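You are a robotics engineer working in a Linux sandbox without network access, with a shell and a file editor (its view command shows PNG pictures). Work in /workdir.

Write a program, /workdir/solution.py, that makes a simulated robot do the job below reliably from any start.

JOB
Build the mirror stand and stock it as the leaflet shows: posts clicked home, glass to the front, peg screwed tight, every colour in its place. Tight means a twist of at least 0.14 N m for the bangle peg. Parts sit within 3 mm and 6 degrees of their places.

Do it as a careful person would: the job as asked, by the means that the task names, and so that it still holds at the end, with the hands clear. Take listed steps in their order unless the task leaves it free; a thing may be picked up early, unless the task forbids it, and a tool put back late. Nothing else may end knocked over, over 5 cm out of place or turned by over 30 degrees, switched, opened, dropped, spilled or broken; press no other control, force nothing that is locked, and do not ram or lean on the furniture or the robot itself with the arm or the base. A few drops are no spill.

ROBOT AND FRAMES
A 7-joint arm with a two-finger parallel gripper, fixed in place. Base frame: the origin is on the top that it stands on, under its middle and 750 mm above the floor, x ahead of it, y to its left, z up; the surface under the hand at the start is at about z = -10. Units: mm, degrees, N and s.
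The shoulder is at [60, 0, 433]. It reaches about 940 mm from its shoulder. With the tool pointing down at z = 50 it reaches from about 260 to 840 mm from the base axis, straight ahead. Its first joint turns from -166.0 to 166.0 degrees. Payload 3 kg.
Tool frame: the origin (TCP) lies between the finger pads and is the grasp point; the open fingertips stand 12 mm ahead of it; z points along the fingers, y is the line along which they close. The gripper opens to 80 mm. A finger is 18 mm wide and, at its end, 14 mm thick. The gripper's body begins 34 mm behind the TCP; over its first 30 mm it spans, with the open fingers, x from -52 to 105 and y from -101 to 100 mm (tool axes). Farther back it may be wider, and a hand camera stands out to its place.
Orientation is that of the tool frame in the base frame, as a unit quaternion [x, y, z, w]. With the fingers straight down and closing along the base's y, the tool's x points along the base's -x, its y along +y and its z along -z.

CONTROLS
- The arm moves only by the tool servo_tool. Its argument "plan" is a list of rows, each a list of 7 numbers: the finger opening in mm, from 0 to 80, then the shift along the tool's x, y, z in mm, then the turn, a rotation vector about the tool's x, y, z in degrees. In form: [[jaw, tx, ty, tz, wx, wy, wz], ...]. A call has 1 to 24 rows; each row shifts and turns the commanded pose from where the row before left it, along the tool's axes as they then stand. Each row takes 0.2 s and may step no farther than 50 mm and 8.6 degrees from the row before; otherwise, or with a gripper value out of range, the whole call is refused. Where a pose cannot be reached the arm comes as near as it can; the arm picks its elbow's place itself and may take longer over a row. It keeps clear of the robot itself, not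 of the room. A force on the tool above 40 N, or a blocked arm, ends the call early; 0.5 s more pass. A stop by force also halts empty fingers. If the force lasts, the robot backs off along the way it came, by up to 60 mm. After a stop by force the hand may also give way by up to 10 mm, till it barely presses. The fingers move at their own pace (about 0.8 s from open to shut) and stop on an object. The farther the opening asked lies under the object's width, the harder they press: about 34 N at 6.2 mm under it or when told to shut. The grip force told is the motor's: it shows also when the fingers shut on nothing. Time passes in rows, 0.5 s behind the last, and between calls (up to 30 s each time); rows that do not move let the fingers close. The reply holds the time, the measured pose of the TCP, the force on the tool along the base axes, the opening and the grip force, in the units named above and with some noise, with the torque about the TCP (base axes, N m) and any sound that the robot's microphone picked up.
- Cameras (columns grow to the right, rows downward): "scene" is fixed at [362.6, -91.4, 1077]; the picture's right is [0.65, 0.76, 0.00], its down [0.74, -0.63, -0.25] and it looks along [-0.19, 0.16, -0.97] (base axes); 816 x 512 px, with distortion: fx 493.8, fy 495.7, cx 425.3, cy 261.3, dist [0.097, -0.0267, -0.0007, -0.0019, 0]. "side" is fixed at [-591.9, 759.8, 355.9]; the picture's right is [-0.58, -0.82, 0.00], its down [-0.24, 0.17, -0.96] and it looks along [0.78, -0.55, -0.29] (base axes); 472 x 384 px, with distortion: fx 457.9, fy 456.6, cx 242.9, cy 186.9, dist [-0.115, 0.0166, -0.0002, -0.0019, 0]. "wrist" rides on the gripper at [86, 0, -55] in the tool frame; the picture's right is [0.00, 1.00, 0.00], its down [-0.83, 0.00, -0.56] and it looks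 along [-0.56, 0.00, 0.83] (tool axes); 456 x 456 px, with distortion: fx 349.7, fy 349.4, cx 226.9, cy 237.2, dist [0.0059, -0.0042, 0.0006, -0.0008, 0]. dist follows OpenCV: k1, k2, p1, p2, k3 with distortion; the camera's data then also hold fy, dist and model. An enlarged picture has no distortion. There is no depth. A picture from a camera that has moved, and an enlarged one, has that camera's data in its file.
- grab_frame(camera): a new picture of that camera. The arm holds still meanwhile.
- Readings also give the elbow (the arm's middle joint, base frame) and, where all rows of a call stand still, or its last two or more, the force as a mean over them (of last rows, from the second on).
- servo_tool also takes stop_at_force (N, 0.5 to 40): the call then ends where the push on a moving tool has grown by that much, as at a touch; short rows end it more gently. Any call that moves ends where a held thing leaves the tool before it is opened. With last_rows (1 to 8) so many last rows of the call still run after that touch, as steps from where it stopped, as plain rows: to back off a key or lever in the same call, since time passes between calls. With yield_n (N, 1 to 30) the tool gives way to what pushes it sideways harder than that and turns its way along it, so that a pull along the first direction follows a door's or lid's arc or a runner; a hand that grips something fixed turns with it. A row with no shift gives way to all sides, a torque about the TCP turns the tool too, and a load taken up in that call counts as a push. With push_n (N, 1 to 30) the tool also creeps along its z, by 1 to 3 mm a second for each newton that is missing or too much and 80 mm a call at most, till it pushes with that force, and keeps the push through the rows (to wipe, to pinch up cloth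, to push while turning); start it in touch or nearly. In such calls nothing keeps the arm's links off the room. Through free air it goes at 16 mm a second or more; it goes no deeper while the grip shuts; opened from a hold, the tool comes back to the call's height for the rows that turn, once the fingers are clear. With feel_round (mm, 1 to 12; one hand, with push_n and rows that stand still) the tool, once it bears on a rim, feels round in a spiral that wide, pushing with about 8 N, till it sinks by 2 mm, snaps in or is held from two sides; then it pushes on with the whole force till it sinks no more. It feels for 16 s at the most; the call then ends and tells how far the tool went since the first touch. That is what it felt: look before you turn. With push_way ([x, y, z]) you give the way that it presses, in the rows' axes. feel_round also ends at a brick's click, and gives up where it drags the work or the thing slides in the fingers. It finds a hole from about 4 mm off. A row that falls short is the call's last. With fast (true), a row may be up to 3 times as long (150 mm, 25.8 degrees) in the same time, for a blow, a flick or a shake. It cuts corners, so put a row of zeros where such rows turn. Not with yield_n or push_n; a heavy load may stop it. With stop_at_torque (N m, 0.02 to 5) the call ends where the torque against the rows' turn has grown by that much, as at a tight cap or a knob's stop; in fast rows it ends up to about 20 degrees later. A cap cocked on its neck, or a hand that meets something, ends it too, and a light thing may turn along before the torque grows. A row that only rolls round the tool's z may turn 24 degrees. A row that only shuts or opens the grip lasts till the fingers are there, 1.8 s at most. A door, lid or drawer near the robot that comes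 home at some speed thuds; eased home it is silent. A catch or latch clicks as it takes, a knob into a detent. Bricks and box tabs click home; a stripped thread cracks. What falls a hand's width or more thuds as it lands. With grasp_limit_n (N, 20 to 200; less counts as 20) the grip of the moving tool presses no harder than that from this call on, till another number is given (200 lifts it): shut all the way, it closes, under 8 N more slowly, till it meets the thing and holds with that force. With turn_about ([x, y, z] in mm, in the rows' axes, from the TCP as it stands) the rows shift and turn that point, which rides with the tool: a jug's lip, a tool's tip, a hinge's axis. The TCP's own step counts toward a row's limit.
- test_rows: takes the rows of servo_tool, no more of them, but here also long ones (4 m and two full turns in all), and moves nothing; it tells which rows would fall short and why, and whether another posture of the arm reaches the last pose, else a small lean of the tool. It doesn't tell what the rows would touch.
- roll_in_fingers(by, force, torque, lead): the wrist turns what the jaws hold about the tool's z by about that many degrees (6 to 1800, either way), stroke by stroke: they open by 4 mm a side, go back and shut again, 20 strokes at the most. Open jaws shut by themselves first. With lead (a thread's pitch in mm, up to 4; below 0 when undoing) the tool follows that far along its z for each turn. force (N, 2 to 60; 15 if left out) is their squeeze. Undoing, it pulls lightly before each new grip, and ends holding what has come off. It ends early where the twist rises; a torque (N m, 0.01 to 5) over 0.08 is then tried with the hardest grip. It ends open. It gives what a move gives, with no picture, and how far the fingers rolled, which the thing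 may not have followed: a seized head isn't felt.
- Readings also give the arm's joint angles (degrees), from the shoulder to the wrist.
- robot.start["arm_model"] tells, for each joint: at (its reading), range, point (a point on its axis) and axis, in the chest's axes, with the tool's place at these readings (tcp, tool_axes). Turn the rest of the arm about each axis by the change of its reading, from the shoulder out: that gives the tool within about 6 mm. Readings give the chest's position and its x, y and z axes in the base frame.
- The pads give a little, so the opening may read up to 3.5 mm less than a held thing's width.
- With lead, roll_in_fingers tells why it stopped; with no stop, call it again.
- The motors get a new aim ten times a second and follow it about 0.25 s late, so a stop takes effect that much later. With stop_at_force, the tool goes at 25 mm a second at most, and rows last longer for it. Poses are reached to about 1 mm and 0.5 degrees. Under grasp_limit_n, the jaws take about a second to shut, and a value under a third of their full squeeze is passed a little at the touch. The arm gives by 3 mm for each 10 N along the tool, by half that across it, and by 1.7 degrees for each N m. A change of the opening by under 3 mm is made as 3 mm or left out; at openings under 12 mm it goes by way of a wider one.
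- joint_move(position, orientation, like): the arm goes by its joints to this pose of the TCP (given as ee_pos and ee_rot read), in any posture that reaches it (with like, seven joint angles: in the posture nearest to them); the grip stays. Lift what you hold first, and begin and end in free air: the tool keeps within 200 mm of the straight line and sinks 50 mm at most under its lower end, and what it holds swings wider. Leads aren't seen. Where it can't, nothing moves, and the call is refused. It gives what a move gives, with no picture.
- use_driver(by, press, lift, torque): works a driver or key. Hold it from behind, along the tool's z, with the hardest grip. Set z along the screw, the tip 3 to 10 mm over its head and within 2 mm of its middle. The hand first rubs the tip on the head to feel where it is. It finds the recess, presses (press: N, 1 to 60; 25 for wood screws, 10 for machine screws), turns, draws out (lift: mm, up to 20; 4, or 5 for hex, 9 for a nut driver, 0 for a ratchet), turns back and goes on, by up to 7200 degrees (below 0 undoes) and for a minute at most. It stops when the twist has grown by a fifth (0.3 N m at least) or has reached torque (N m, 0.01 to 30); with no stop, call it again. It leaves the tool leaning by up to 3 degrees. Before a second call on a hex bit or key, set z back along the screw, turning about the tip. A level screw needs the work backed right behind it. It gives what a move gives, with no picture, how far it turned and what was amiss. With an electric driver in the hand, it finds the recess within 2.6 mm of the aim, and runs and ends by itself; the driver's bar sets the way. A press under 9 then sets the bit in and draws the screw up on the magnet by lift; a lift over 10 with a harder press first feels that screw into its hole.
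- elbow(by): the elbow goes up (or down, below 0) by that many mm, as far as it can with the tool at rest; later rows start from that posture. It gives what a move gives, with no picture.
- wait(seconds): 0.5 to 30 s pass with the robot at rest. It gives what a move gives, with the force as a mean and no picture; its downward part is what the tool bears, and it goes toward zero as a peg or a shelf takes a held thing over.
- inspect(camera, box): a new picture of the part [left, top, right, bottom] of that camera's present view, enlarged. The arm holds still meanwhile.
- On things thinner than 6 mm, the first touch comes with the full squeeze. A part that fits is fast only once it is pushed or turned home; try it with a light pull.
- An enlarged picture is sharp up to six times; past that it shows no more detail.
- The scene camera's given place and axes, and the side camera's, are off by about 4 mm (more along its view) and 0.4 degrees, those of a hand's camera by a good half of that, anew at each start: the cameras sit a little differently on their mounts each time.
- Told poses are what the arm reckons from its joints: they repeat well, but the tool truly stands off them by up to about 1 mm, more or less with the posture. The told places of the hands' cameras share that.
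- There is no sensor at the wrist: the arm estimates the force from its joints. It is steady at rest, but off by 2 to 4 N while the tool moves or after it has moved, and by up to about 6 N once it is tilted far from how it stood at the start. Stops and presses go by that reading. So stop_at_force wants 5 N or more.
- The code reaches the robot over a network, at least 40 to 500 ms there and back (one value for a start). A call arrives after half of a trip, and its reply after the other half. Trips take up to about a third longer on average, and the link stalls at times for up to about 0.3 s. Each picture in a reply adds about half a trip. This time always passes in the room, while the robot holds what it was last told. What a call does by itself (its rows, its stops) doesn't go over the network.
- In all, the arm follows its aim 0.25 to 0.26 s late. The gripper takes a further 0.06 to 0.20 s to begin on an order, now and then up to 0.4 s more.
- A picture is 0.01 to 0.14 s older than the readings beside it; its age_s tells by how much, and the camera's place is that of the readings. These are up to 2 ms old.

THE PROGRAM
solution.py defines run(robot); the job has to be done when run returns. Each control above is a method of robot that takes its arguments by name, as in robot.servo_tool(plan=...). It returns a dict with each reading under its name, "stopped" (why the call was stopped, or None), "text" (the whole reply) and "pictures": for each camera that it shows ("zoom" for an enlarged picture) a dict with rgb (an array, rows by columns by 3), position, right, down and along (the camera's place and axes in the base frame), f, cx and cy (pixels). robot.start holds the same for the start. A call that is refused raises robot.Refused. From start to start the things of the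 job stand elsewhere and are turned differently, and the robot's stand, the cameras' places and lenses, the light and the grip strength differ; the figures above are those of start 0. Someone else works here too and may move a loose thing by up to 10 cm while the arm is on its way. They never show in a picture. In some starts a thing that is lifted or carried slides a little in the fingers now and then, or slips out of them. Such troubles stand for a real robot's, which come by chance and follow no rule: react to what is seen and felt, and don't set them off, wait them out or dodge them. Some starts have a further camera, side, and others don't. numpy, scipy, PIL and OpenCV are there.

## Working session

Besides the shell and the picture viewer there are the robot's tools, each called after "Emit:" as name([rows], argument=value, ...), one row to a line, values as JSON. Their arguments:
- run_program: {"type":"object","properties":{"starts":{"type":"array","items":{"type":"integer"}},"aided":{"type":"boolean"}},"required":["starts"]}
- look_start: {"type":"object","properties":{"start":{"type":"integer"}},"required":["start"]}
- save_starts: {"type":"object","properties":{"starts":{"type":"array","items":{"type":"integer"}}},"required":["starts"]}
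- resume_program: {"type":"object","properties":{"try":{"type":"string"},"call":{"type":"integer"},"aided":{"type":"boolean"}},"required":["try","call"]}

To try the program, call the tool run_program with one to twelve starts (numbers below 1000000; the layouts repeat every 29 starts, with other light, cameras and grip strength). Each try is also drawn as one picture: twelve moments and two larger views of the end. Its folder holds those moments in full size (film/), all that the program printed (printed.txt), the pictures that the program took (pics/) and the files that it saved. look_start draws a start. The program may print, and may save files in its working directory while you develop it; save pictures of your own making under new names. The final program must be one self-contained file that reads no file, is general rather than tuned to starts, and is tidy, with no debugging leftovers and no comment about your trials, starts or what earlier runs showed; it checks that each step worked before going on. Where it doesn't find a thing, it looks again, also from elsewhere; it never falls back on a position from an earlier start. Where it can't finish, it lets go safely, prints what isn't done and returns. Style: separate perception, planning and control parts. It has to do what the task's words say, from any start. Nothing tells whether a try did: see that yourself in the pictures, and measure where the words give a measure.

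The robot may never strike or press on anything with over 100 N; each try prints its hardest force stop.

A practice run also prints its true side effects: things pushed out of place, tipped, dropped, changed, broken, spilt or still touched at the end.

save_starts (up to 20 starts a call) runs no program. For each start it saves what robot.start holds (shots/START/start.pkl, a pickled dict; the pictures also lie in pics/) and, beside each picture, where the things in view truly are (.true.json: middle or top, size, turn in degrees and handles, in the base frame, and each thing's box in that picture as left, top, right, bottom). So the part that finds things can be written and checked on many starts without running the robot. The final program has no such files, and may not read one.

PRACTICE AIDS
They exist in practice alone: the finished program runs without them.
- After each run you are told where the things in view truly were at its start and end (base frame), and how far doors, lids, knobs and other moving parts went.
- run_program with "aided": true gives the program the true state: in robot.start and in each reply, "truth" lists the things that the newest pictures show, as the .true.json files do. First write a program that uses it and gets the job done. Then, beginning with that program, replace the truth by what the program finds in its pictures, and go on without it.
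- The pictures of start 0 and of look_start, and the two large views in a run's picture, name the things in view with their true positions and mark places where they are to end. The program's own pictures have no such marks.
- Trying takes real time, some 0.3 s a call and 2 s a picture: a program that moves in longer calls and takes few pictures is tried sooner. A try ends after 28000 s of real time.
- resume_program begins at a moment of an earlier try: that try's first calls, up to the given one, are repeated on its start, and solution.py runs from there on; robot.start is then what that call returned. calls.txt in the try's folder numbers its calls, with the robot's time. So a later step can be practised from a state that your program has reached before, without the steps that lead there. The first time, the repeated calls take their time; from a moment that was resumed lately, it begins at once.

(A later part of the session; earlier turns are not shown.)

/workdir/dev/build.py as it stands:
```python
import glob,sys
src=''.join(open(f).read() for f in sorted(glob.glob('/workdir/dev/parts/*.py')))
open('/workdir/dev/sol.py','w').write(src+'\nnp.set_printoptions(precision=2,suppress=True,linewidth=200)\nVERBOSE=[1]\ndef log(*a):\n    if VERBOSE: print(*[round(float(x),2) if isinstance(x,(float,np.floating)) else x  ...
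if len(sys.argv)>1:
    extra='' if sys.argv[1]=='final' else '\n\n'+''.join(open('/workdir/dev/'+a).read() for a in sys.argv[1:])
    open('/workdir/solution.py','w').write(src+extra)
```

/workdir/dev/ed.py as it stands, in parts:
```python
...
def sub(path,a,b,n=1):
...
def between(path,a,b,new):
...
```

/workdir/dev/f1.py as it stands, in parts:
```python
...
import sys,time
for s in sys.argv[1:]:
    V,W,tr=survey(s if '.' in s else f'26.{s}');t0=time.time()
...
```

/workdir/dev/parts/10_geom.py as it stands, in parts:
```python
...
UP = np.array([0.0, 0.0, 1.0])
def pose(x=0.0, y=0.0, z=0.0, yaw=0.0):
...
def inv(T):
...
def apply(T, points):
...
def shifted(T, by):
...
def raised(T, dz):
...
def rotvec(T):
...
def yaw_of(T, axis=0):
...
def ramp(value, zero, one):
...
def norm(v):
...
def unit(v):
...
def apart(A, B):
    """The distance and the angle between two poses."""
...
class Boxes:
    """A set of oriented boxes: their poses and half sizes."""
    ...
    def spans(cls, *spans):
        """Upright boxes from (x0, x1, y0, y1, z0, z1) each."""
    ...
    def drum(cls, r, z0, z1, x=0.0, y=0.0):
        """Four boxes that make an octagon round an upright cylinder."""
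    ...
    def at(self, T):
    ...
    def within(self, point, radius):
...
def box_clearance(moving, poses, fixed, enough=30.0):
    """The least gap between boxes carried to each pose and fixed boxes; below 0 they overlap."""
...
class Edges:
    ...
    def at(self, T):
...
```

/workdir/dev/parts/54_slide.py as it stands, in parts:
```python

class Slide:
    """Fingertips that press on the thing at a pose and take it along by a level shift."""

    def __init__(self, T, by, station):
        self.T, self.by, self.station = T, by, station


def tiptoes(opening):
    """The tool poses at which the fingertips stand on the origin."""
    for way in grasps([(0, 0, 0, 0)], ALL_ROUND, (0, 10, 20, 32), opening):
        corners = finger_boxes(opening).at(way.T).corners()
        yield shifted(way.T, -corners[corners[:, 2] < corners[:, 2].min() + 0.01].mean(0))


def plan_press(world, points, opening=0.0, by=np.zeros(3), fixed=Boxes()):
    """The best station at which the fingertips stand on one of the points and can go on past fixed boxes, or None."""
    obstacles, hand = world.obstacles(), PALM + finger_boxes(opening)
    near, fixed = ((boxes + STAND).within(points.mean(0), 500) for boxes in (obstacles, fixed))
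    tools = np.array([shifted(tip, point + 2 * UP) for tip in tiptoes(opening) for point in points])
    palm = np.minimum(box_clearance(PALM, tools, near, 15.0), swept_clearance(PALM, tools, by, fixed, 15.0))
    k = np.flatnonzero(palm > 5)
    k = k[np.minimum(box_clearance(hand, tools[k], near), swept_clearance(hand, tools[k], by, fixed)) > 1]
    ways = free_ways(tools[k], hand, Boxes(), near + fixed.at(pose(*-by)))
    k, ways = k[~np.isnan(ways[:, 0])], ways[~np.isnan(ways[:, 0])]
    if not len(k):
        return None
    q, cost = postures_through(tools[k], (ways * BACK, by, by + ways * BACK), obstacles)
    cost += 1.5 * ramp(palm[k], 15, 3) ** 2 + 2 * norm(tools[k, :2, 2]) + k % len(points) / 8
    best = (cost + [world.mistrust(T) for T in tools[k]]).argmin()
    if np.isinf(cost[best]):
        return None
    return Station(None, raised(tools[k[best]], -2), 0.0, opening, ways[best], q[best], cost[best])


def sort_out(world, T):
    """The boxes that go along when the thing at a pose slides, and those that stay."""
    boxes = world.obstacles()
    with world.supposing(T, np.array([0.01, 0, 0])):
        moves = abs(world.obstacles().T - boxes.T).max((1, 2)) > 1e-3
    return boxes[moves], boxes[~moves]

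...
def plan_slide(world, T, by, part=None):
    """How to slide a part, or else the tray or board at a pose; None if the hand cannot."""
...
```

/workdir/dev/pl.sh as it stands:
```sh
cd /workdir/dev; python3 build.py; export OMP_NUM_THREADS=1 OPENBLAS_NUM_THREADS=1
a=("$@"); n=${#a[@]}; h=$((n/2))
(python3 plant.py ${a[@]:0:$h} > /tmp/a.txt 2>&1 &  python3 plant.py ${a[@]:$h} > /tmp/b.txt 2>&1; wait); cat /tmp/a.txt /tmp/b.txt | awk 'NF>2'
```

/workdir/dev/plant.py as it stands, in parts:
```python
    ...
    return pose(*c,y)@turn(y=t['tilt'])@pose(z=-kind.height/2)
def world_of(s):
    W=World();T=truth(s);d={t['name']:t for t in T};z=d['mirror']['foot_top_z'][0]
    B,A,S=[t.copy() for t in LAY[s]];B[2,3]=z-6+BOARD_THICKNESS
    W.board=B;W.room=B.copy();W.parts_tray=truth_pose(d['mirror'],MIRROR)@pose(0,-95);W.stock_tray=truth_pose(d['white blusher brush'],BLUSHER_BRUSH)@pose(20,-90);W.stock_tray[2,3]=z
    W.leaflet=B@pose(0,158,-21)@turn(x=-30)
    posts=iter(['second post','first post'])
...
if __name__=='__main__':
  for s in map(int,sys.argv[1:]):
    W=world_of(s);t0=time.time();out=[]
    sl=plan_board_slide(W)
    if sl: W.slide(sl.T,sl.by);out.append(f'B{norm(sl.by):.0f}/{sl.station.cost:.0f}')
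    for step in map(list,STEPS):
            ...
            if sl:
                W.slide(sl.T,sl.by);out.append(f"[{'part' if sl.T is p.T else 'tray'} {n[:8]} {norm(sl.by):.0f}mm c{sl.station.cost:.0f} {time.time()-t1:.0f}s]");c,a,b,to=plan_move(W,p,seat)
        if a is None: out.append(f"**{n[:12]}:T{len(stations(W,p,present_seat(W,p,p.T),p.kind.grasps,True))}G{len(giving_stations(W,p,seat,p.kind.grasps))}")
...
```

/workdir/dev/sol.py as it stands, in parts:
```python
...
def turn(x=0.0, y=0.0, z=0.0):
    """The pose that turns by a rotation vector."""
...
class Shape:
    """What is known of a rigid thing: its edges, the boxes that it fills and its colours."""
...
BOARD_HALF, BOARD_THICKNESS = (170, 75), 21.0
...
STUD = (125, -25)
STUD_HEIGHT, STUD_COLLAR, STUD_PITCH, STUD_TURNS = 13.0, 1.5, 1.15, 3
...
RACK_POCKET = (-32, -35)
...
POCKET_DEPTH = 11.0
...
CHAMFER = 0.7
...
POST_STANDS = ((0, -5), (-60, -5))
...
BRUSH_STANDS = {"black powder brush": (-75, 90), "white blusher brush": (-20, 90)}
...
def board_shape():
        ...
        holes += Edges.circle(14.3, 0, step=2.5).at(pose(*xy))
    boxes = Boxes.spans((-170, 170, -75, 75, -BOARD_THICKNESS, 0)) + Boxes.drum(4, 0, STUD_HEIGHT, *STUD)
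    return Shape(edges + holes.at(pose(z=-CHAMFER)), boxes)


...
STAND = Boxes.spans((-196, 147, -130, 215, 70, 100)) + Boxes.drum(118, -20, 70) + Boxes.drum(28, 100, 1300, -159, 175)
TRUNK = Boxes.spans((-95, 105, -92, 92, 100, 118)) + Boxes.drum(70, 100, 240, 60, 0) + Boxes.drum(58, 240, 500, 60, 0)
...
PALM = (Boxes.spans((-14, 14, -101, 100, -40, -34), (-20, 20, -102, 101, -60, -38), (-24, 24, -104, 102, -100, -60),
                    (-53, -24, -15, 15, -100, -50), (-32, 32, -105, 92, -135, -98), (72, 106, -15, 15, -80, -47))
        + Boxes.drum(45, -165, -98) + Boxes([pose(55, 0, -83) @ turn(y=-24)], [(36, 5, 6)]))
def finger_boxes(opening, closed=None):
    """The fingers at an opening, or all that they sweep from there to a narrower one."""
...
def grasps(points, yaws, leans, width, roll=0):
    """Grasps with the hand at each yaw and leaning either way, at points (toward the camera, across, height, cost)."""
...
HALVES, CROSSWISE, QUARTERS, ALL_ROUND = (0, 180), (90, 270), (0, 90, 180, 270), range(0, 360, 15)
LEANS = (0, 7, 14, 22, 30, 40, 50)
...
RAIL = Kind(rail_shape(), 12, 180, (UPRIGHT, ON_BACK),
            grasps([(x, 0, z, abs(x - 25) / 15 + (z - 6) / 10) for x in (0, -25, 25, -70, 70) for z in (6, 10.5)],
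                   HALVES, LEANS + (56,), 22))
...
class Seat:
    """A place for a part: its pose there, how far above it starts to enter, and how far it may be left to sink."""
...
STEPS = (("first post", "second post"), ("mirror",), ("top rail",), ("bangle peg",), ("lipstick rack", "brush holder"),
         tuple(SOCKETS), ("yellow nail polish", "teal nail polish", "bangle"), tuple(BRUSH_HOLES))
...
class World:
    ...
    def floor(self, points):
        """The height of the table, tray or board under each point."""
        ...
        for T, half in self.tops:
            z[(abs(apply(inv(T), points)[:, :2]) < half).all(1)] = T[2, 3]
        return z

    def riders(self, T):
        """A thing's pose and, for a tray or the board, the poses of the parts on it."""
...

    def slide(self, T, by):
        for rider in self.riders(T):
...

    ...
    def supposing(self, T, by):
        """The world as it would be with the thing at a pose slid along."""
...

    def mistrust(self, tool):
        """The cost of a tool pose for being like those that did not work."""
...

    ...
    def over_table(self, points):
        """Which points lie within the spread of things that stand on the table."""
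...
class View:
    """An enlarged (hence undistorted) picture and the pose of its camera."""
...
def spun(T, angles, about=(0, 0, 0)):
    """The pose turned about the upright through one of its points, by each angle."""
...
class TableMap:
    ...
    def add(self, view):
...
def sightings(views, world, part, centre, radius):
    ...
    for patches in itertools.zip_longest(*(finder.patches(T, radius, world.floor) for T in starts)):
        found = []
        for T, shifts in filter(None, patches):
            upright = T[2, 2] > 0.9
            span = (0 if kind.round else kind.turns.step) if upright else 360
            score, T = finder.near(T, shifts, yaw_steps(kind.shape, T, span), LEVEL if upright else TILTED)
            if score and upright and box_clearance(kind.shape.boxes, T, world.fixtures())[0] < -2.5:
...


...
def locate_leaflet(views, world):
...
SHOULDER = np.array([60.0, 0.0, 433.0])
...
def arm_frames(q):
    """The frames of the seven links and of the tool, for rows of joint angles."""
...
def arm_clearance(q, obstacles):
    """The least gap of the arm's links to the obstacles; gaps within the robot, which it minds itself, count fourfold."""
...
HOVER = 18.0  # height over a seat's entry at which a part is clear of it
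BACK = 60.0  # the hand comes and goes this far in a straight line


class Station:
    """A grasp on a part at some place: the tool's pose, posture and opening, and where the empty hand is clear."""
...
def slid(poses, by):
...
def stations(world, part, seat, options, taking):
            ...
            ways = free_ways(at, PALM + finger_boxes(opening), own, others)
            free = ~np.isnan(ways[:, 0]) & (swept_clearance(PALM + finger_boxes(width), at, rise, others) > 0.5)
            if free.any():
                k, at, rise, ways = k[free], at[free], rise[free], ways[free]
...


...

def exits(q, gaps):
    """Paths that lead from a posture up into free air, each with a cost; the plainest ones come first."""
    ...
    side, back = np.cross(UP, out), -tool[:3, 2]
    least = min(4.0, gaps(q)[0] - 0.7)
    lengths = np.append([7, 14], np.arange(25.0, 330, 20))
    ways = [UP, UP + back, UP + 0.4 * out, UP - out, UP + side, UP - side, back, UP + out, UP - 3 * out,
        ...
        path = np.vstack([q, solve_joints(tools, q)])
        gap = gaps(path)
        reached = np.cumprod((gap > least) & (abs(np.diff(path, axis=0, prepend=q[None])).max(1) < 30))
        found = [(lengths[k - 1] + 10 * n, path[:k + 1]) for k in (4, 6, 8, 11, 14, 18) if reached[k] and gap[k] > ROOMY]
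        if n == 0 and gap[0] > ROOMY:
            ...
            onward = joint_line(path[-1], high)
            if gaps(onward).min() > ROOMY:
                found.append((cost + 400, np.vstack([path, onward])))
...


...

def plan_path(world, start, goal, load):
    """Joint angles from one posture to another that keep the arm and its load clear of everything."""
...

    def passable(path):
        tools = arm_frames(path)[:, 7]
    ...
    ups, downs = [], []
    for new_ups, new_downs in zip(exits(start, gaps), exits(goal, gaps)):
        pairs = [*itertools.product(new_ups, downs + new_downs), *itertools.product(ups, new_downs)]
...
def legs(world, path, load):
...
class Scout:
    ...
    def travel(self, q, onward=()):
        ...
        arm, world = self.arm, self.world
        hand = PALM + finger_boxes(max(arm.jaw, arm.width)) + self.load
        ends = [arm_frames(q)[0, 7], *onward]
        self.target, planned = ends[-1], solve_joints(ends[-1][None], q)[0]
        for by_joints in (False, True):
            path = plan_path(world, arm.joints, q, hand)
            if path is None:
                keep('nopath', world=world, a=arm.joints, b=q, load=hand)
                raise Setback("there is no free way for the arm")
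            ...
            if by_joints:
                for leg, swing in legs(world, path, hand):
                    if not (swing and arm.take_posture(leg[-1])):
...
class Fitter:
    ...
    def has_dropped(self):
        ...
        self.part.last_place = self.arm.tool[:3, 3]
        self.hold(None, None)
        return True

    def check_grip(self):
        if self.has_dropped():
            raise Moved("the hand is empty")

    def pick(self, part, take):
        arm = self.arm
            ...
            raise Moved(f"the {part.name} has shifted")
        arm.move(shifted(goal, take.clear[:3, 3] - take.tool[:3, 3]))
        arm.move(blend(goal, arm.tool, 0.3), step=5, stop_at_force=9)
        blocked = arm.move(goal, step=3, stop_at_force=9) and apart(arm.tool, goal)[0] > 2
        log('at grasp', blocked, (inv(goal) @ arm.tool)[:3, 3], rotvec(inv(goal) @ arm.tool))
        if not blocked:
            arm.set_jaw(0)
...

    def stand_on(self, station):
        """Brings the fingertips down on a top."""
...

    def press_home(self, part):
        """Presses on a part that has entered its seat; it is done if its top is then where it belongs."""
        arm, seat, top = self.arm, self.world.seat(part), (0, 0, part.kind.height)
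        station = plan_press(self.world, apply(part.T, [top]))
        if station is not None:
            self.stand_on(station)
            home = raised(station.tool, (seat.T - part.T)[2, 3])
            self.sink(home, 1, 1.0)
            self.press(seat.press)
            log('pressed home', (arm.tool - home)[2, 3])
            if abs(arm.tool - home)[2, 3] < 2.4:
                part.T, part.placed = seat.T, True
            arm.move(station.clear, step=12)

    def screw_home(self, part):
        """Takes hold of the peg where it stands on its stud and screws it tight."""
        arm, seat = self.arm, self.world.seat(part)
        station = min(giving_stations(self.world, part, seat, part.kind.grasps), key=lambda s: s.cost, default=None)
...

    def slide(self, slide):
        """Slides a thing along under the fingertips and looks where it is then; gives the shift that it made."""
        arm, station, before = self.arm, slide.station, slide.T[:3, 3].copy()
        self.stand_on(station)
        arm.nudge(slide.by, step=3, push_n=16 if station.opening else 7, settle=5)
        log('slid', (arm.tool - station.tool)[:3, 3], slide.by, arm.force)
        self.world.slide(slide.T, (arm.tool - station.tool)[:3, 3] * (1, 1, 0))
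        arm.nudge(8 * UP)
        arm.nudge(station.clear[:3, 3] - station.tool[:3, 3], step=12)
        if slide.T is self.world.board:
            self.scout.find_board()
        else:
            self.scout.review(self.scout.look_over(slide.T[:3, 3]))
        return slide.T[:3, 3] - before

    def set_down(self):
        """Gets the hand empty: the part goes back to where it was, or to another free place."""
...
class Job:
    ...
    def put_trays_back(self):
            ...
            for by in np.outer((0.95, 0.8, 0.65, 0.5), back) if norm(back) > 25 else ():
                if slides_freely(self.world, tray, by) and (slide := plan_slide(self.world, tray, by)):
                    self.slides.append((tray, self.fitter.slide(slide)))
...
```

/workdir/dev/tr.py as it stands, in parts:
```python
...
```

```bash
cd /workdir/dev && python3 - <<'EOF'
from ed import *
sub('20','''    boxes = Boxes.spans((-170, 170, -75, 75, -BOARD_THICKNESS, 0)) + Boxes.drum(4, 0, STUD_HEIGHT, *STUD)
    return Shape(edges + holes.at(pose(z=-CHAMFER)), boxes)''','''    (x, y), z = RACK_POCKET, (-BOARD_THICKNESS, 0)
    boxes = Boxes.spans((-170, 170, y + 18.3, 75, *z), (-170, 170, -75, y - 18.3, *z), (-170, x - 68.3, -75, 75, *z),
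                        (x + 68.3, 170, -75, 75, *z), (-170, 170, -75, 75, -BOARD_THICKNESS, -POCKET_DEPTH))
    return Shape(edges + holes.at(pose(z=-CHAMFER)), boxes + Boxes.drum(4, 0, STUD_HEIGHT, *STUD))''')
open('parts/54_slide.py','w').write('''

class Slide:
    """Fingers that take the thing at a pose along by a level shift: they push it after some play, or else grip it."""

    def __init__(self, T, by, station, play):
        self.T, self.by, self.station, self.play = T, by, station, play


def tiptoes(points, opening, yaws):
    """The tool poses at which the fingertips stand on each of the points."""
    tools = []
    for way in grasps([(0, 0, 0, 0)], yaws, (0, 10, 20, 32), opening):
        corners = finger_boxes(opening).at(way.T).corners()
        tip = corners[corners[:, 2] < corners[:, 2].min() + 0.01].mean(0)
        tools += [shifted(way.T, point - tip) for point in points]
    return np.array(tools)


def plan_reach(world, tools, opening, by=np.zeros(3), fixed=Boxes()):
    """The best station at one of the tool poses from which the hand can go on past fixed boxes, or None."""
    obstacles, hand = world.obstacles(), PALM + finger_boxes(opening)
    near, fixed = ((boxes + STAND).within(tools[0, :3, 3], 500) for boxes in (obstacles, fixed))
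    palm = np.minimum(box_clearance(PALM, tools, near, 15.0), swept_clearance(PALM, tools, by, fixed, 15.0))
    k = np.flatnonzero(palm > 5)
    k = k[np.minimum(box_clearance(hand, tools[k], near), swept_clearance(hand, tools[k], by, fixed)) > 1.9]
    ways = free_ways(tools[k], hand, Boxes(), near + fixed.at(pose(*-by)))
    k, ways = k[~np.isnan(ways[:, 0])], ways[~np.isnan(ways[:, 0])]
    if not len(k):
        return None
    q, cost = postures_through(tools[k], (ways * BACK, by, by + ways * BACK), obstacles)
    cost += 1.5 * ramp(palm[k], 15, 3) ** 2 + 2 * norm(tools[k, :2, 2]) + [world.mistrust(T) for T in tools[k]]
    best = cost.argmin()
    return Station(None, tools[k[best]], 0.0, opening, ways[best], q[best], cost[best]) if cost[best] < np.inf else None


def plan_press(world, point):
    """The best station at which the shut fingers are just over a point, or None."""
    return plan_reach(world, tiptoes([point + TIPTOE * UP], 0.0, ALL_ROUND), 0.0)


def sort_out(world, T):
    """The boxes that go along when the thing at a pose slides, and those that stay."""
    boxes = world.obstacles()
    with world.supposing(T, np.array([0.01, 0, 0])):
        moves = abs(world.obstacles().T - boxes.T).max((1, 2)) > 1e-3
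    return boxes[moves], boxes[~moves]


def slides_freely(world, T, by):
    moving, fixed = sort_out(world, T)
    fixed, lifted = fixed + STAND, [pose(z=2.5)]
    return swept_clearance(moving, lifted, 1.1 * by, fixed)[0] > min(1, box_clearance(moving, lifted, fixed)[0] - 0.3)


def plan_push(world, T, by, points, heading, openings):
    """How to push the thing at a pose by a side that faces against a heading, from one of the points; or None."""
    moving, fixed = sort_out(world, T)
    for opening in openings:
        tools = tiptoes(points, opening, np.add(heading, HALVES if opening else QUARTERS))
        station = plan_reach(world, tools, opening, by + 10 * unit(by), fixed)
        if station is not None:
            plays = np.outer(np.arange(1.0, 26), unit(by))
            free = box_clearance(finger_boxes(opening), slid([station.tool] * len(plays), plays), moving) > 0
            if not free.all():
                return Slide(T, by, station, plays[free.argmin()])
    return None


def sides(part):
    """The level directions in which a part can be pushed by a flat side."""
    axes = part.T[:3, 2:3] if part.kind.round and part.T[2, 2] < 0.5 else part.T[:3, :3]
    return [s * unit(axis * (1, 1, 0)) for axis in axes.T for s in (1, -1) if abs(axis[2]) < 0.5]


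def plan_part_slide(world, part, by):
    way = max(sides(part), key=by.dot)
    corners = part.kind.shape.boxes.at(part.T).corners() - part.middle
    points = part.middle + np.outer((corners @ way).min() - np.array([13, 18]), way)
    points[:, 2] = world.floor(points) + TIPTOE
    wide = np.ptp(corners @ np.cross(UP, way)) > 110
    return plan_push(world, part.T, by, points, yaw_of(pose(*way), 3), [70.0 * wide])


def plan_tray_slide(world, tray, by):
    """How to slide a tray by one of its empty stands, or None."""
    stands, width, z = (POST_STANDS, 30, 16) if tray is world.parts_tray else (BRUSH_STANDS.values(), 22, 24)
    tools = [tray @ pose(*xy) @ grasp.T for xy in stands for grasp in grasps([(0, 0, z, 0)], QUARTERS, LEANS, width)]
    station = plan_reach(world, np.array(tools), width + 12.0, by, sort_out(world, tray)[1])
    return station and Slide(tray, by, station, np.zeros(3))


def plan_board_slide(world):
    """How to push the board back a little by the rack's pocket, if it is too near the robot for the hand; else None."""
    board = world.board
    if norm((board[:3, 3] - SHOULDER)[:2]) < 315 and apart(board, world.room)[0] < 5:
        points = apply(board, [(-5, RACK_POCKET[1], TIPTOE - POCKET_DEPTH)])
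        for by in np.outer((37, 28, 18), board[:3, 1]):
            if slides_freely(world, board, by):
                return plan_push(world, board, by, points, yaw_of(board, 1), (40.0, 0.0))
    return None


def free_shifts(world, T, ways=tuple(pose(yaw=a)[:3, 0] for a in range(0, 360, 20))):
    """For one length after another, the shifts by which the thing at a pose has room to slide."""
    for length in (30, 45, 65, 85, 105, 130):
        yield [length * way for way in ways if slides_freely(world, T, length * way)]


def freeing_slides(world, part, gives, trays):
    """Slides, of a part or of a tray with it, after which the hand can take the part; short ones come first."""
    def cost_after(T, by):
        with world.supposing(T, by):
            safe = T is not part.T or world.over_table([part.middle])[0]
            return plan_transfer(world, part, part.T, None, gives)[0][0] if safe else np.inf

    movers = [(tray, free_shifts(world, tray)) for tray in trays]
    if np.ptp(part.kind.shape.boxes.at(part.T).corners()[:, 2]) < 50 and not (trays and part.kind is RAIL):
        movers.append((part.T, free_shifts(world, part.T, sides(part))))
    for shifts in zip(*(shifts for _, shifts in movers)):
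        options = [(cost_after(T, by), T, by) for (T, _), some in zip(movers, shifts) for by in some]
        for cost, T, by in sorted(options, key=lambda option: option[0]):
            if np.isfinite(cost) and np.isfinite(cost_after(T, by - 12 * unit(by))):
                slide = plan_part_slide(world, part, by) if T is part.T else plan_tray_slide(world, T, by)
                yield from filter(None, [slide])


def plan_freeing(world, part):
    """The next slide that helps the hand to get at a part; a tray may have to make way first.  None if none does."""
    gives = giving_stations(world, part, world.seat(part), part.kind.grasps)
    tray = min(world.parts_tray, world.stock_tray, key=lambda T: apart(T, part.T)[0])
    on_tray = any(T is part.T for T in world.riders(tray))
    slide = next(freeing_slides(world, part, gives, [tray] * on_tray), None) if gives else None
    if slide or on_tray or not gives:
        return slide
    with world.supposing(tray, np.array([5000.0, 0, 0])):
        wishes = [wish.by for wish in itertools.islice(freeing_slides(world, part, gives, []), 6)]
    for by in itertools.chain.from_iterable(free_shifts(world, tray)):
        with world.supposing(tray, by - 8 * unit(by)):
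            helps = (any(slides_freely(world, part.T, wish) for wish in wishes)
                     and any(freeing_slides(world, part, gives, [])))
        if helps and (slide := plan_tray_slide(world, tray, by)):
            return slide
    return None
''')
sub('52','''BACK = 60.0  # the hand comes and goes this far in a straight line
''','''BACK = 60.0  # the hand comes and goes this far in a straight line
TIPTOE = 2.5  # pushing fingertips stay this high over the floor
''')
sub('52','''            free = ~np.isnan(ways[:, 0]) & (swept_clearance(PALM + finger_boxes(width), at, rise, others) > 0.5)
''','''            free = ~np.isnan(ways[:, 0]) & (swept_clearance(PALM + finger_boxes(width), at, rise, others) > 0.5)
''')
sub('52','''    found = []
    for width in {g.width for g in options}:
''','''    found = []
    if swept_clearance(own, [pose()], UP * (seat.entry + HOVER), STAND)[0] < 2:
        return found
    for width in {g.width for g in options}:
''')
sub('52','''def exits(q, gaps):''','''def exits(q, each_gap):''')
sub('52','''    least = min(4.0, gaps(q)[0] - 0.7)
    lengths = np.append([7, 14], np.arange(25.0, 330, 20))''','''    least = np.minimum(4.0, each_gap(q) - 0.7)
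    lengths = np.append([7, 14], np.arange(25.0, 330, 20))''')
sub('52','''        gap = gaps(path)
        reached = np.cumprod((gap > least) & (abs(np.diff(path, axis=0, prepend=q[None])).max(1) < 30))
''','''        gaps = each_gap(path)
        reached = np.cumprod((gaps > least).all(0) & (abs(np.diff(path, axis=0, prepend=q[None])).max(1) < 30))
        gap = gaps.min(0)
''')
sub('52','''            if gaps(onward).min() > ROOMY:''','''            if each_gap(onward).min() > ROOMY:''')
between('52','def plan_path','    def passable','''def plan_path(world, start, goal, hand, load):
    """Joint angles from one posture to another that keep the arm, the hand and its load clear of everything."""
    obstacles = world.obstacles()
    corners = (hand + load).corners()

    def each_gap(path):
        tools = arm_frames(np.nan_to_num(path))[:, 7]
        pairs = itertools.product((hand, load), (obstacles, STAND + TRUNK))
        return np.array([box_clearance(moving, tools, fixed) for moving, fixed in pairs] + [arm_clearance(path, obstacles)])

    def gaps(path):
        return each_gap(path).min(0)

''')
sub('52','zip(exits(start, gaps), exits(goal, gaps))','zip(exits(start, each_gap), exits(goal, each_gap))')
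sub('62','''        hand = PALM + finger_boxes(max(arm.jaw, arm.width)) + self.load
''','''        hand = PALM + finger_boxes(max(arm.jaw, arm.width))
''')
sub('62','plan_path(world, arm.joints, q, hand)','plan_path(world, arm.joints, q, hand, self.load)')
sub('62','b=q, load=hand)','b=q, hand=hand, load=self.load)')
sub('62','legs(world, path, hand)','legs(world, path, hand + self.load)')
sub('70','(slide := plan_slide(self.world, tray, by))','(slide := plan_tray_slide(self.world, tray, by))')
# control
between('64','        arm.move(shifted(goal, take.clear[:3, 3] - take.tool[:3, 3]))','        if not blocked:','''        arm.move(shifted(goal, take.clear[:3, 3] - take.tool[:3, 3]))
        blocked = not self.reach_in(goal)
''')
sub('64','''    def pick(self, part, take):''','''    def reach_in(self, goal):
        """Brings the empty fingers to a pose, trying to either side where they land on a rim; tells whether they got there."""
        arm, back = self.arm, unit((self.arm.tool - goal)[:3, 3])
        arm.move(shifted(goal, 24 * back), step=5, stop_at_force=9)
        for aside in (0, 0, 0.9, -0.9, 1.8, -1.8):
            away = max(apart(arm.tool, goal)[0], 16)
            for distance in (away + 7, away + 4.5, away + 2):
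                arm.move(shifted(goal @ pose(aside), distance * back))
            blocked = arm.move(goal @ pose(aside), step=3, stop_at_force=9) and apart(arm.tool, goal)[0] > 2 + abs(aside)
            log('at grasp', blocked, (inv(goal) @ arm.tool)[:3, 3], rotvec(inv(goal) @ arm.tool))
            if not blocked:
                return True
        return False

    def pick(self, part, take):''')
sub('64','''        self.hold(None, None)
        return True

    def check_grip''','''        self.hold(None, None)
        self.arm.set_jaw(14)
        return True

    def check_grip''')
between('64','    def stand_on','    def screw_home','''    def press_home(self, part):
        """Presses on a part that has entered its seat; it is done if its top is then where it belongs."""
        arm, seat = self.arm, self.world.seat(part)
        station = plan_press(self.world, apply(part.T, (0, 0, part.kind.height)))
        if station is not None:
            self.travel_to(station.clear, station)
            arm.set_jaw(0)
            arm.move(raised(station.tool, 3), step=4, stop_at_force=PUSH)
            home = raised(station.tool, (seat.T - part.T)[2, 3] - TIPTOE)
            self.sink(home, 1, 1.0)
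            self.press(seat.press)
            log('pressed home', (arm.tool - home)[2, 3])
            if abs(arm.tool - home)[2, 3] < 2.4:
                part.T, part.placed = seat.T, True
            arm.move(station.clear, step=12)

''')
between('64','    def slide(self, slide):','        if slide.T is self.world.board','''    def slide(self, slide):
        """Slides a thing along and looks where it is then; gives the shift that it made."""
        arm, station, before = self.arm, slide.station, slide.T[:3, 3].copy()
        self.travel_to(station.clear, station)
        arm.set_jaw(station.opening)
        if self.reach_in(station.tool):
            arm.set_jaw(station.opening if slide.play.any() else 0)
            arm.nudge(slide.play + slide.by, step=2, stop_at_force=28)
            log('slid', (arm.tool - station.tool)[:3, 3], slide.by, slide.play, arm.force, arm.width)
            self.world.slide(slide.T, (arm.tool - station.tool)[:3, 3] * (1, 1, 0) - slide.play)
            arm.set_jaw(station.opening)
            arm.nudge(-0.7 * slide.play)
        else:
            self.world.mishaps.append(station.tool)
        arm.nudge(station.clear[:3, 3] - station.tool[:3, 3], step=12)
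''')
EOF
grep -n "def yaw_of" -A4 parts/10_geom.py; cat ed.py; time bash pl.sh 0 1 3 4 7 12 13 14 19 20 22 25 27 28 33 35 36 34
```

```text
67:def yaw_of(T, axis=0):
68-    return np.degrees(np.arctan2(T[1, axis], T[0, axis]))
69-
70-
71-def wrap(angle, period=360.0):
import glob
def _find(path,a):
    cands=[path] if '/' in path else glob.glob(f'/workdir/dev/parts/{path}*')+sorted(glob.glob('/workdir/dev/parts/*.py'))
    for p in cands:
        s=open(p).read()
        if a in s: return p,s
    print('!!! NOT FOUND',path,repr(a[:90]));return None,None
def sub(path,a,b,n=1):
    p,s=_find(path,a)
    if p: open(p,'w').write(s.replace(a,b) if n==0 else s.replace(a,b,n))
def between(path,a,b,new):
    p,s=_find(path,a)
    if not p: return
    i=s.index(a);j=len(s) if b is None else s.find(b,i+1)
    if j<0: print('!!! END NOT FOUND',path,repr(b));return
    open(p,'w').write(s[:i]+new+s[j:])
0 10 B37/1 lipstick:7/l0 pink lip:7/l22
1 9 B37/1 lipstick:6/l5
3 9 B37/0
4 14 B18/2 lipstick:6/l0 **black powder:T0G51
7 10 B37/1 [part top rail 30mm c1 1s] orange l:13/l50/RE black po:8/l90
12 8 B37/1 bangle p:9/l40/RE
13 11 [tray top rail 65mm c1 1s] top rail:9/l50
14 12 [tray top rail 105mm c1 3s] bangle:7/l15
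19 17 B37/1 lipstick:7/l0 [tray black po 45mm c0 5s] black po:6/l90
20 42 [tray bangle p 85mm c0 24s] bangle p:11/l40/RE **brush holder:T143G0 **black powder:T0G65 **white blushe:T208G0
22 11 [tray top rail 85mm c1 1s] black po:12/l90/RE
25 14 bangle p:10/l40/RE lipstick:6/l5 **black powder:T0G67
27 10 B37/1 black po:7/l90
28 14 B37/0 brush ho:6/l30 [tray black po 45mm c0 3s]
33 13 **black powder:T0G66
35 10 B37/1 **top rail:T0G162
36 9 B37/0 **top rail:T0G159
34 9 B37/1 bangle p:11/l40/RE
real	2m13.202s
user	3m51.779s
sys	0m0.946s
```

```bash
cd /workdir/dev && cat > d2.py <<'EOF'
from plant import *
def upto(s,name):
    W=world_of(s);sl=plan_board_slide(W)
    if sl: W.slide(sl.T,sl.by)
    for st in STEPS:
        for n in st:
            if n!=name: p=W.parts[n];p.T=W.seat(p).T;p.placed=True
        if name in st: break
    return W,W.parts[name]
if __name__=='__main__':
  for s,n in [(4,'black powder brush'),(25,'black powder brush'),(33,'black powder brush'),(35,'top rail'),(36,'top rail')]:
    W,p=upto(s,n);gives=giving_stations(W,p,W.seat(p),p.kind.grasps)
    tray=min(W.parts_tray,W.stock_tray,key=lambda T:apart(T,p.T)[0])
    print(s,(inv(W.board)@p.T)[:3,2:].T.round(2).tolist(),any(T is p.T for T in W.riders(tray)))
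    with W.supposing(tray,np.array([5000.,0,0])):
      for w in sides(p):
        print('  way',(w@W.board[:3,:3]).round(2),end=' ')
        for L in (30,45,65,85,105,130):
            by=L*w;fr=slides_freely(W,p.T,by)
            with W.supposing(p.T,by): c=plan_transfer(W,p,p.T,None,gives)[0][0] if fr else -1;ot=W.over_table([p.middle])[0]
            print(L,f'{c:.0f}','P' if plan_part_slide(W,p,by) else '-','' if ot else 'off',end=' | ')
        print()
EOF
python3 d2.py
```

```text
4 [[-0.98, -0.19, 0.09], [246.76, 122.87, -15.36]] False
  way [-0.98 -0.19  0.  ] 30 inf P  | 45 inf P  | 65 -1 -  | 85 -1 -  | 105 -1 -  | 130 -1 -  | 
  way [0.98 0.19 0.  ] 30 inf -  | 45 inf -  | 65 6 -  | 85 3 -  | 105 2 -  | 130 2 -  | 
25 [[-0.68, -0.73, 0.09], [249.14, 175.73, -15.36]] False
  way [-0.68 -0.73  0.  ] 30 -1 P  | 45 -1 P  | 65 -1 P  | 85 -1 P  | 105 -1 P  | 130 -1 -  | 
  way [0.68 0.73 0.  ] 30 inf P  | 45 inf -  | 65 inf -  | 85 inf -  | 105 inf -  | 130 2 -  | 
33 [[-0.98, -0.17, 0.09], [270.0, 130.38, -14.36]] False
  way [-0.98 -0.17  0.  ] 30 inf P  | 45 inf P  | 65 inf P  | 85 inf P  | 105 -1 P  | 130 -1 P  | 
  way [0.98 0.17 0.  ] 30 5 - off | 45 3 - off | 65 2 - off | 85 2 - off | 105 2 - off | 130 2 - off | 
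35 [[0.0, 0.0, 1.0], [-187.39, -245.59, -21.0]] False
  way [0.26 0.97 0.  ] 30 7 P off | 45 6 P off | 65 -1 P off | 85 -1 - off | 105 -1 - off | 130 -1 -  | 
  way [-0.26 -0.97  0.  ] 30 inf P off | 45 inf - off | 65 inf - off | 85 inf - off | 105 inf - off | 130 inf - off | 
  way [-0.97  0.26  0.  ] 30 inf - off | 45 inf - off | 65 6 - off | 85 1 - off | 105 1 - off | 130 1 - off | 
  way [ 0.97 -0.26  0.  ] 30 inf - off | 45 inf - off | 65 inf - off | 85 inf -  | 105 inf -  | 130 -1 -  | 
36 [[0.0, 0.0, 1.0], [-223.83, -260.14, -14.0]] False
  way [0.02 1.   0.  ] 30 9 - off | 45 7 - off | 65 6 - off | 85 5 - off | 105 1 - off | 130 0 - off | 
  way [-0.02 -1.    0.  ] 30 inf - off | 45 inf - off | 65 inf - off | 85 inf - off | 105 inf - off | 130 inf - off | 
  way [-1.    0.02  0.  ] 30 9 - off | 45 6 - off | 65 6 - off | 85 2 - off | 105 1 - off | 130 1 - off | 
  way [ 1.   -0.02  0.  ] 30 inf -  | 45 inf -  | 65 -1 -  | 85 -1 -  | 105 -1 -  | 130 -1 -  | 
```

```bash
cd /workdir/dev && python3 - <<'EOF'
from ed import *
sub('20','''            z[(abs(apply(inv(T), points)[:, :2]) < half).all(1)] = T[2, 3]
''','''            z[(abs(apply(inv(T), points)[:, :2]) < half).all(1)] = max(T[2, 3], self.table)
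''')
sub('54','np.array([5000.0, 0, 0])','-2000 * UP')
sub('/workdir/dev/d2.py','np.array([5000.,0,0])','-2000*UP')
EOF
python3 build.py; python3 - <<'EOF'
from d2 import *
for r in ('30.0','30.12','30.13','30.20','30.35','30.36','27.3','27.8'):
    W=next(kept(r,'mark'))['world'];L=inv(W.board)@W.leaflet;p=W.parts['black powder brush'];print(r,L[:3,3].round(),round(yaw_of(L),1),(inv(W.board)@p.T)[:3,2:].T.round(2).tolist())
for s,n in [(4,'black powder brush'),(20,'black powder brush'),(25,'black powder brush'),(33,'black powder brush'),(19,'black powder brush'),(28,'black powder brush'),(35,'top rail'),(36,'top rail'),(7,'top rail')]:
    W,p=upto(s,n)
    tray=min(W.parts_tray,W.stock_tray,key=lambda T:apart(T,p.T)[0])
    print(s,end=' ')
    for gone in (0,1):
      with W.supposing(tray,-2000*UP*gone*(not any(T is p.T for T in W.riders(tray)))):
        for a in (0,-15,15,-30,30,-45,45):
            best=np.inf
            for pt in ([(0,0,z) for z in (12,40,70)] if p.kind.round else [(x,0,6) for x in (-70,0,70)]):
                T=spun(p.T,[a],pt)[0]
                st=stations(W,p,Seat(T),[g for g in p.kind.grasps if norm(g.T[:3,3]-pt)<10],True)
                best=min([best]+[x.cost for x in st])
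            print(f'{a}:{best:.0f}',end=' ')
      print('|',end=' ')
    print()
EOF
```

```text
30.0 [-17. 150. -21.] 0.4 [[0.01, 0.0, 1.0], [241.86, 79.3, -16.21]]
30.12 [-14. 153. -21.] 2.5 [[0.95, 0.29, 0.1], [206.36, 127.06, -16.94]]
30.13 [-92. 156. -21.] 1.8 [[0.01, 0.01, 1.0], [238.57, 68.38, -15.7]]
30.20 [117. 165. -21.] -0.0 [[-0.92, -0.38, 0.1], [248.11, 138.59, -18.19]]
30.35 [-40. 139. -21.] -2.2 [[-0.69, 0.72, 0.09], [420.96, 165.17, -16.76]]
30.36 [ 12. 152. -21.] 1.4 [[-0.52, 0.85, 0.05], [341.85, 179.76, -14.81]]
27.3 [ 86. 137. -21.] -0.2 [[0.01, 0.01, 1.0], [239.3, 69.14, -16.23]]
27.8 [ 43. 156. -21.] -2.6 [[0.02, 0.0, 1.0], [244.62, 80.89, -16.04]]
4 0:inf -15:inf 15:inf -30:inf 30:inf -45:inf 45:inf | 0:inf -15:inf 15:inf -30:4 30:inf -45:3 45:inf | 
20 0:inf -15:inf 15:inf -30:inf 30:inf -45:inf 45:inf | 0:inf -15:inf 15:inf -30:inf 30:inf -45:3 45:1 | 
25 0:inf -15:inf 15:inf -30:inf 30:2 -45:inf 45:1 | 0:inf -15:inf 15:inf -30:inf 30:1 -45:4 45:1 | 
33 0:inf -15:inf 15:inf -30:4 30:inf -45:1 45:inf | 0:inf -15:3 15:inf -30:2 30:inf -45:1 45:inf | 
19 0:inf -15:inf 15:2 -30:inf 30:2 -45:3 45:2 | 0:inf -15:inf 15:2 -30:inf 30:2 -45:3 45:2 | 
28 0:inf -15:inf 15:inf -30:inf 30:inf -45:inf 45:inf | 0:inf -15:inf 15:inf -30:inf 30:inf -45:inf 45:inf | 
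35 0:inf -15:inf 15:inf -30:inf 30:inf -45:inf 45:inf | 0:inf -15:inf 15:inf -30:inf 30:inf -45:inf 45:inf | 
36 0:inf -15:inf 15:inf -30:inf 30:inf -45:inf 45:inf | 0:inf -15:inf 15:4 -30:inf 30:inf -45:inf 45:inf | 
7 0:inf -15:inf 15:inf -30:5 30:2 -45:2 45:1 | 0:2 -15:3 15:2 -30:5 30:2 -45:2 45:1 | 
```

```bash
cd /workdir/dev && python3 - <<'EOF'
from ed import *
between('20','    def slide(self, T, by):','    def mistrust','''    def slide(self, T, motion):
        for rider in self.riders(T):
            rider[:] = motion @ rider

    @contextlib.contextmanager
    def supposing(self, T, motion):
        """The world as it would be with the thing at a pose slid along."""
        before = [(rider, rider.copy()) for rider in self.riders(T)]
        self.slide(T, motion)
        yield
        for rider, place in before:
            rider[:] = place

''')
between('54','class Slide','def plan_reach','''class Slide:
    """A level shift of the thing at a pose by the fingers; pushed at a point off its middle, it trails and turns."""

    def __init__(self, T, by, at=np.zeros(3), aside=0.0, length=1.0):
        self.T, self.by, self.at = T, by, at
        self.curve = -aside / (aside ** 2 + length ** 2 / 12)
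        self.opening = 0.0 if aside or length < 150 else 40.0
        self.station, self.play = None, np.zeros(3)  # where the hand starts, and how far it goes before it pushes

    def motion(self, share=1.0):
        angle = np.degrees(np.arctan(np.sinh(share * norm(self.by) * self.curve)))
        return pose(*self.at + share * self.by, angle) @ pose(*-self.at)


def tiptoes(point, opening, yaws, way=np.zeros(3)):
    """The tool poses at which the fingertips are as low as a point, and over it or, going along a way, up to it."""
    tools = []
    for grasp in grasps([(0, 0, 0, 0)], yaws, (0, 10, 20, 32), opening):
        corners = finger_boxes(opening).at(grasp.T).corners()
        lowest = corners[:, 2].min()
        corners = corners[corners[:, 2] < lowest + (21 if way.any() else 0.01)]
        lead = corners[corners @ way > (corners @ way).max() - 0.5].mean(0)
        tools.append(shifted(grasp.T, point - (*lead[:2], lowest)))
    return np.array(tools)


''')
sub('54','tiptoes([point + TIPTOE * UP], 0.0, ALL_ROUND)','tiptoes(point + TIPTOE * UP, 0.0, ALL_ROUND)')
sub('54','np.array([0.01, 0, 0])','pose(0.01)')
between('54','def slides_freely',None,'''def slides_freely(world, slide):
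    moving, fixed = sort_out(world, slide.T)
    gaps = box_clearance(moving, [raised(slide.motion(t), 2.5) for t in np.linspace(0, 1.1, 9)], fixed + STAND, 3.0)
    return gaps.min() > min(1, gaps[0] - 0.3)


def plan_hand(world, slide):
    """Finds a slide its station: a tray is gripped by an empty stand, all else is pushed.  Tells whether there is one."""
    (moving, fixed), way = sort_out(world, slide.T), unit(slide.by)
    for tray, stands, width, z in ((world.parts_tray, POST_STANDS, 30, 16), (world.stock_tray, BRUSH_STANDS.values(), 22, 24)):
        if slide.T is tray:
            tools = [tray @ pose(*xy) @ g.T for xy in stands for g in grasps([(0, 0, z, 0)], QUARTERS, LEANS, width)]
            slide.station = plan_reach(world, np.array(tools), width + 12.0, slide.by, fixed)
            return slide.station is not None
    for yaws in (HALVES,) if slide.opening else (QUARTERS, ALL_ROUND):
        tools = tiptoes(slide.at - PLAY * way, slide.opening, yaw_of(pose(*way), 3) + np.array(yaws), way)
        slide.station, slide.play = plan_reach(world, tools, slide.opening, slide.by + PLAY * way, fixed), PLAY * way
        if slide.station is not None:
            return True
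    return False


def plan_board_slide(world):
    """How to push the board back a little by the rack's pocket, if it is too near the robot for the hand; else None."""
    board = world.board
    if norm((board[:3, 3] - SHOULDER)[:2]) < 315 and apart(board, world.room)[0] < 5:
        for length, x in ((37, 0), (28, 0), (37, -78), (18, 0)):
            at = apply(board, (x - 5, RACK_POCKET[1] + 18, TIPTOE - POCKET_DEPTH))
            slide = Slide(board, length * board[:3, 1], at, -x, 2 * norm(np.array(BOARD_HALF)))
            if slides_freely(world, slide) and plan_hand(world, slide):
                return slide
    return None


def tray_slides(tray, length):
    return [Slide(tray, length * pose(yaw=a)[:3, 0]) for a in range(0, 360, 20)]


def part_slides(world, part, length):
    """Pushes on the flat sides of a low part: at their middle and, on long sides, near their ends."""
    corners = part.kind.shape.boxes.at(part.T).corners() - part.middle
    axes = part.T[:3, 2:3] if part.kind.round and part.T[2, 2] < 0.5 else part.T[:3, :3]
    ways = [s * unit(axis * (1, 1, 0)) for axis in axes.T for s in (1, -1) if abs(axis[2]) < 0.5]
    for way in ways if np.ptp(corners[:, 2]) < 50 else ():
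        across = np.cross(UP, way)
        half = np.ptp(corners @ across) / 2
        for aside in (0, half - 22, 22 - half) if half > 55 else (0,):
            at = part.middle + (corners @ way).min() * way + aside * across
            at[2] = world.floor(at[None] - 14 * way)[0] + TIPTOE
            yield Slide(part.T, length * way, at, aside, 2 * half)


def freeing_slides(world, part, gives, trays):
    """Slides of a part or a tray after which the hand can take the part; short ones come first."""
    def cost_after(slide, share=1.0):
        with world.supposing(slide.T, slide.motion(share)):
            safe = slide.T is not part.T or world.over_table([part.middle])[0]
            return plan_transfer(world, part, part.T, None, gives)[0][0] if safe else np.inf

    for length in SLIDE_LENGTHS:
        slides = sum((tray_slides(tray, length) for tray in trays), list(part_slides(world, part, length)))
        options = [(cost_after(slide), slide) for slide in slides if slides_freely(world, slide)]
        for cost, slide in sorted(options, key=lambda option: option[0]):
            if cost < np.inf and cost_after(slide, 1 - 12 / length) < np.inf and plan_hand(world, slide):
                yield slide


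def plan_freeing(world, part):
    """The next slide that helps the hand to get at a part; a tray may have to make way first.  None if none does."""
    gives = giving_stations(world, part, world.seat(part), part.kind.grasps)
    tray = min(world.parts_tray, world.stock_tray, key=lambda T: apart(T, part.T)[0])
    slide = next(freeing_slides(world, part, gives, [tray]), None) if gives else None
    if slide or not gives or any(T is part.T for T in world.riders(tray)):
        return slide
    with world.supposing(tray, pose(z=-2000)):
        wishes = list(itertools.islice(freeing_slides(world, part, gives, []), 6))
    for length in SLIDE_LENGTHS:
        for slide in tray_slides(tray, length):
            with world.supposing(tray, slide.motion(1 - 8 / length)):
                helps = any(slides_freely(world, wish) for wish in wishes) and any(freeing_slides(world, part, gives, []))
            if helps and slides_freely(world, slide) and plan_hand(world, slide):
                return slide
    return None
''')
sub('52','''TIPTOE = 2.5  # pushing fingertips stay this high over the floor
''','')
sub('54','class Slide:','''TIPTOE, PLAY = 2.5, 6.0  # pushing fingertips stay this high over the floor, and start this far from the thing
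SLIDE_LENGTHS = (30, 45, 65, 85, 105, 130, 160)


class Slide:''')
sub('70','''                if slides_freely(self.world, tray, by) and (slide := plan_tray_slide(self.world, tray, by)):
''','''                slide = Slide(tray, by)
                if slides_freely(self.world, slide) and plan_hand(self.world, slide):
''')
sub('64','''            self.world.slide(slide.T, (arm.tool - station.tool)[:3, 3] * (1, 1, 0) - slide.play)
''','''            self.world.slide(slide.T, slide.motion(norm((arm.tool - station.tool)[:3, 3] - slide.play) / norm(slide.by)))
''')
sub('/workdir/dev/plant.py','W.slide(sl.T,sl.by)','W.slide(sl.T,sl.motion())',0)
sub('/workdir/dev/d2.py','W.slide(sl.T,sl.by)','W.slide(sl.T,sl.motion())',0)
sub('/workdir/dev/plant.py',"f'B{norm(sl.by):.0f}/","f'B{norm(sl.by):.0f}{\"t\"*(sl.curve!=0)}/")
sub('/workdir/dev/plant.py',"{norm(sl.by):.0f}mm c","{norm(sl.by):.0f}{'t'*(sl.curve!=0)} c")
EOF
python3 build.py; cat > lf.py <<'EOF'
from plant import *
out={}
for s in list(range(29))+[33,35,36,29,30]:
    W=world_of(s);views=[]
    st=pickle.load(open(f'/workdir/shots/{s}/start.pkl','rb'))
    for c,d in st['pictures'].items():
        d=dict(d);K=np.array([[d['f'],0,d['cx']],[0,d.get('fy',d['f']),d['cy']],[0,0,1]]);K2=K.copy();K2[1,1]=d['f']
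        d['rgb']=cv2.undistort(np.array(d['rgb']),K,np.array(d.get('dist',[0]*5),float),None,K2);views.append(View(d))
    sc,L=locate_leaflet(views,W)
    if L is not None:
        L=inv(W.board)@L;print(s,round(sc,2),L[:2,3].round(),round(yaw_of(L)),end=' | ')
        if sc>.4: out.setdefault(s%29,L)
pickle.dump(out,open('leaf.pkl','wb'))
EOF
python3 lf.py
```

```text
0 0.61 [-17. 146.] 1 | 1 0.6 [-58. 141.] 3 | 2 0.63 [  4. 159.] 0 | 3 0.68 [ 83. 137.] -1 | 4 0.62 [-21. 156.] 1 | 5 0.63 [ -2. 161.] 0 | 6 0.65 [-38. 139.] -2 | 7 0.55 [  8. 145.] 6 | 8 0.86 [ 36. 151.] -2 | 9 0.85 [ 26. 156.] -2 | 10 0.65 [-66. 114.] -4 | 11 0.56 [-55. 156.] 2 | 12 0.54 [ -8. 149.] 2 | 13 0.68 [-87. 155.] 2 | 14 0.64 [-43. 138.] 0 | 15 0.86 [-30. 143.] -4 | 16 0.6 [-140.  149.] -8 | 17 0.63 [ 15. 133.] -1 | 18 0.73 [-77. 153.] 2 | 19 0.56 [ -6. 169.] -1 | 20 0.61 [119. 167.] 1 | 21 0.75 [-49. 142.] 0 | 22 0.69 [-69. 131.] -7 | 23 0.62 [ 80. 151.] 1 | 24 0.63 [ -4. 171.] -1 | 25 0.27 [-45. 178.] -8 | 26 0.58 [-144.  119.] -4 | 27 0.55 [-57. 141.] -3 | 28 0.67 [ 29. 152.] -1 | 33 0.66 [-12. 155.] -1 | 35 0.58 [-53. 136.] -3 | 36 0.67 [  9. 137.] 1 | 29 0.73 [-21. 149.] 1 | 30 0.85 [-66. 127.] 3 | 
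```

```bash
cd /workdir/dev && python3 - <<'EOF'
from ed import *
P='/workdir/dev/plant.py'
sub(P,'def world_of(s):\n','''LEAF=pickle.load(open('/workdir/dev/leaf.pkl','rb'))
def world_of(s):
    if '/' in str(s):
        a,b=map(int,s.split('/'));W=world_of(a);M=world_of(b).board@inv(W.board)
        for T in [W.board,W.room,W.parts_tray,W.stock_tray,W.leaflet]+[p.T for p in W.parts.values()]: T[:]=M@T
        return W
    s=int(s)
''')
sub(P,"W.leaflet=B@pose(0,158,-21)@turn(x=-30)","W.leaflet=B@LEAF.get(s%29,pose(-30,165,-21)@turn(x=-30))")
sub(P,"for s in map(int,sys.argv[1:]):","for s in sys.argv[1:]:")
EOF
time bash pl.sh 4 7 13 14 19 20 22 25 28 33 35 36 26 10 3 12
```

```text
Traceback (most recent call last):
  File "/workdir/dev/plant.py", line 30, in <module>
    if sl: W.slide(sl.T,sl.motion());out.append(f'B{norm(sl.by):.0f}{"t"*(sl.curve!=0)}/{sl.station.cost:.0f}')
TypeError: can't multiply sequence by non-int of type 'numpy.bool'
Traceback (most recent call last):
  File "/workdir/dev/plant.py", line 30, in <module>
    if sl: W.slide(sl.T,sl.motion());out.append(f'B{norm(sl.by):.0f}{"t"*(sl.curve!=0)}/{sl.station.cost:.0f}')
TypeError: can't multiply sequence by non-int of type 'numpy.bool'
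real	0m1.010s
user	0m1.653s
sys	0m0.142s
```

```bash
cd /workdir/dev && sed -i 's/\*(sl.curve!=0)/*int(sl.curve!=0)/g' plant.py; time bash pl.sh 4 7 13 14 19 20 22 25 28 33 35 36 26 10 3 12
```

```text
4 17 B18/2 lipstick:6/l0 **black powder:T0G48
7 12 B37/1 [part top rail 30 c0 2s] black po:11/l90/RE
13 10 [tray top rail 65 c1 1s] top rail:9/l50
14 11 [tray top rail 130 c1 3s] bangle:7/l15
19 16 B37/1 lipstick:7/l0 [tray black po 45 c0 5s]
20 43 B37t/2 [tray bangle p 85 c0 25s] bangle p:11/l40/RE **black powder:T0G78
22 12 [tray top rail 160 c1 3s]
25 12 B37t/1 bangle p:10/l40/RE [tray black po 30 c0 2s]
28 14 B37/0 brush ho:6/l30 [tray black po 45 c0 2s]
33 21 B37t/1 [tray black po 30 c0 9s] black po:13/l90/RE
35 16 B37/1 [tray top rail 30 c0 6s] [part top rail 45 c2 1s] top rail:6/l7
36 17 B37/0 **top rail:T0G159
26 11 B18/1 bangle p:17/l50/RE
10 9 B18/0
3 8 B37/0
12 8 B37/1 bangle p:9/l40/RE
real	2m13.537s
user	3m54.869s
sys	0m1.062s
```

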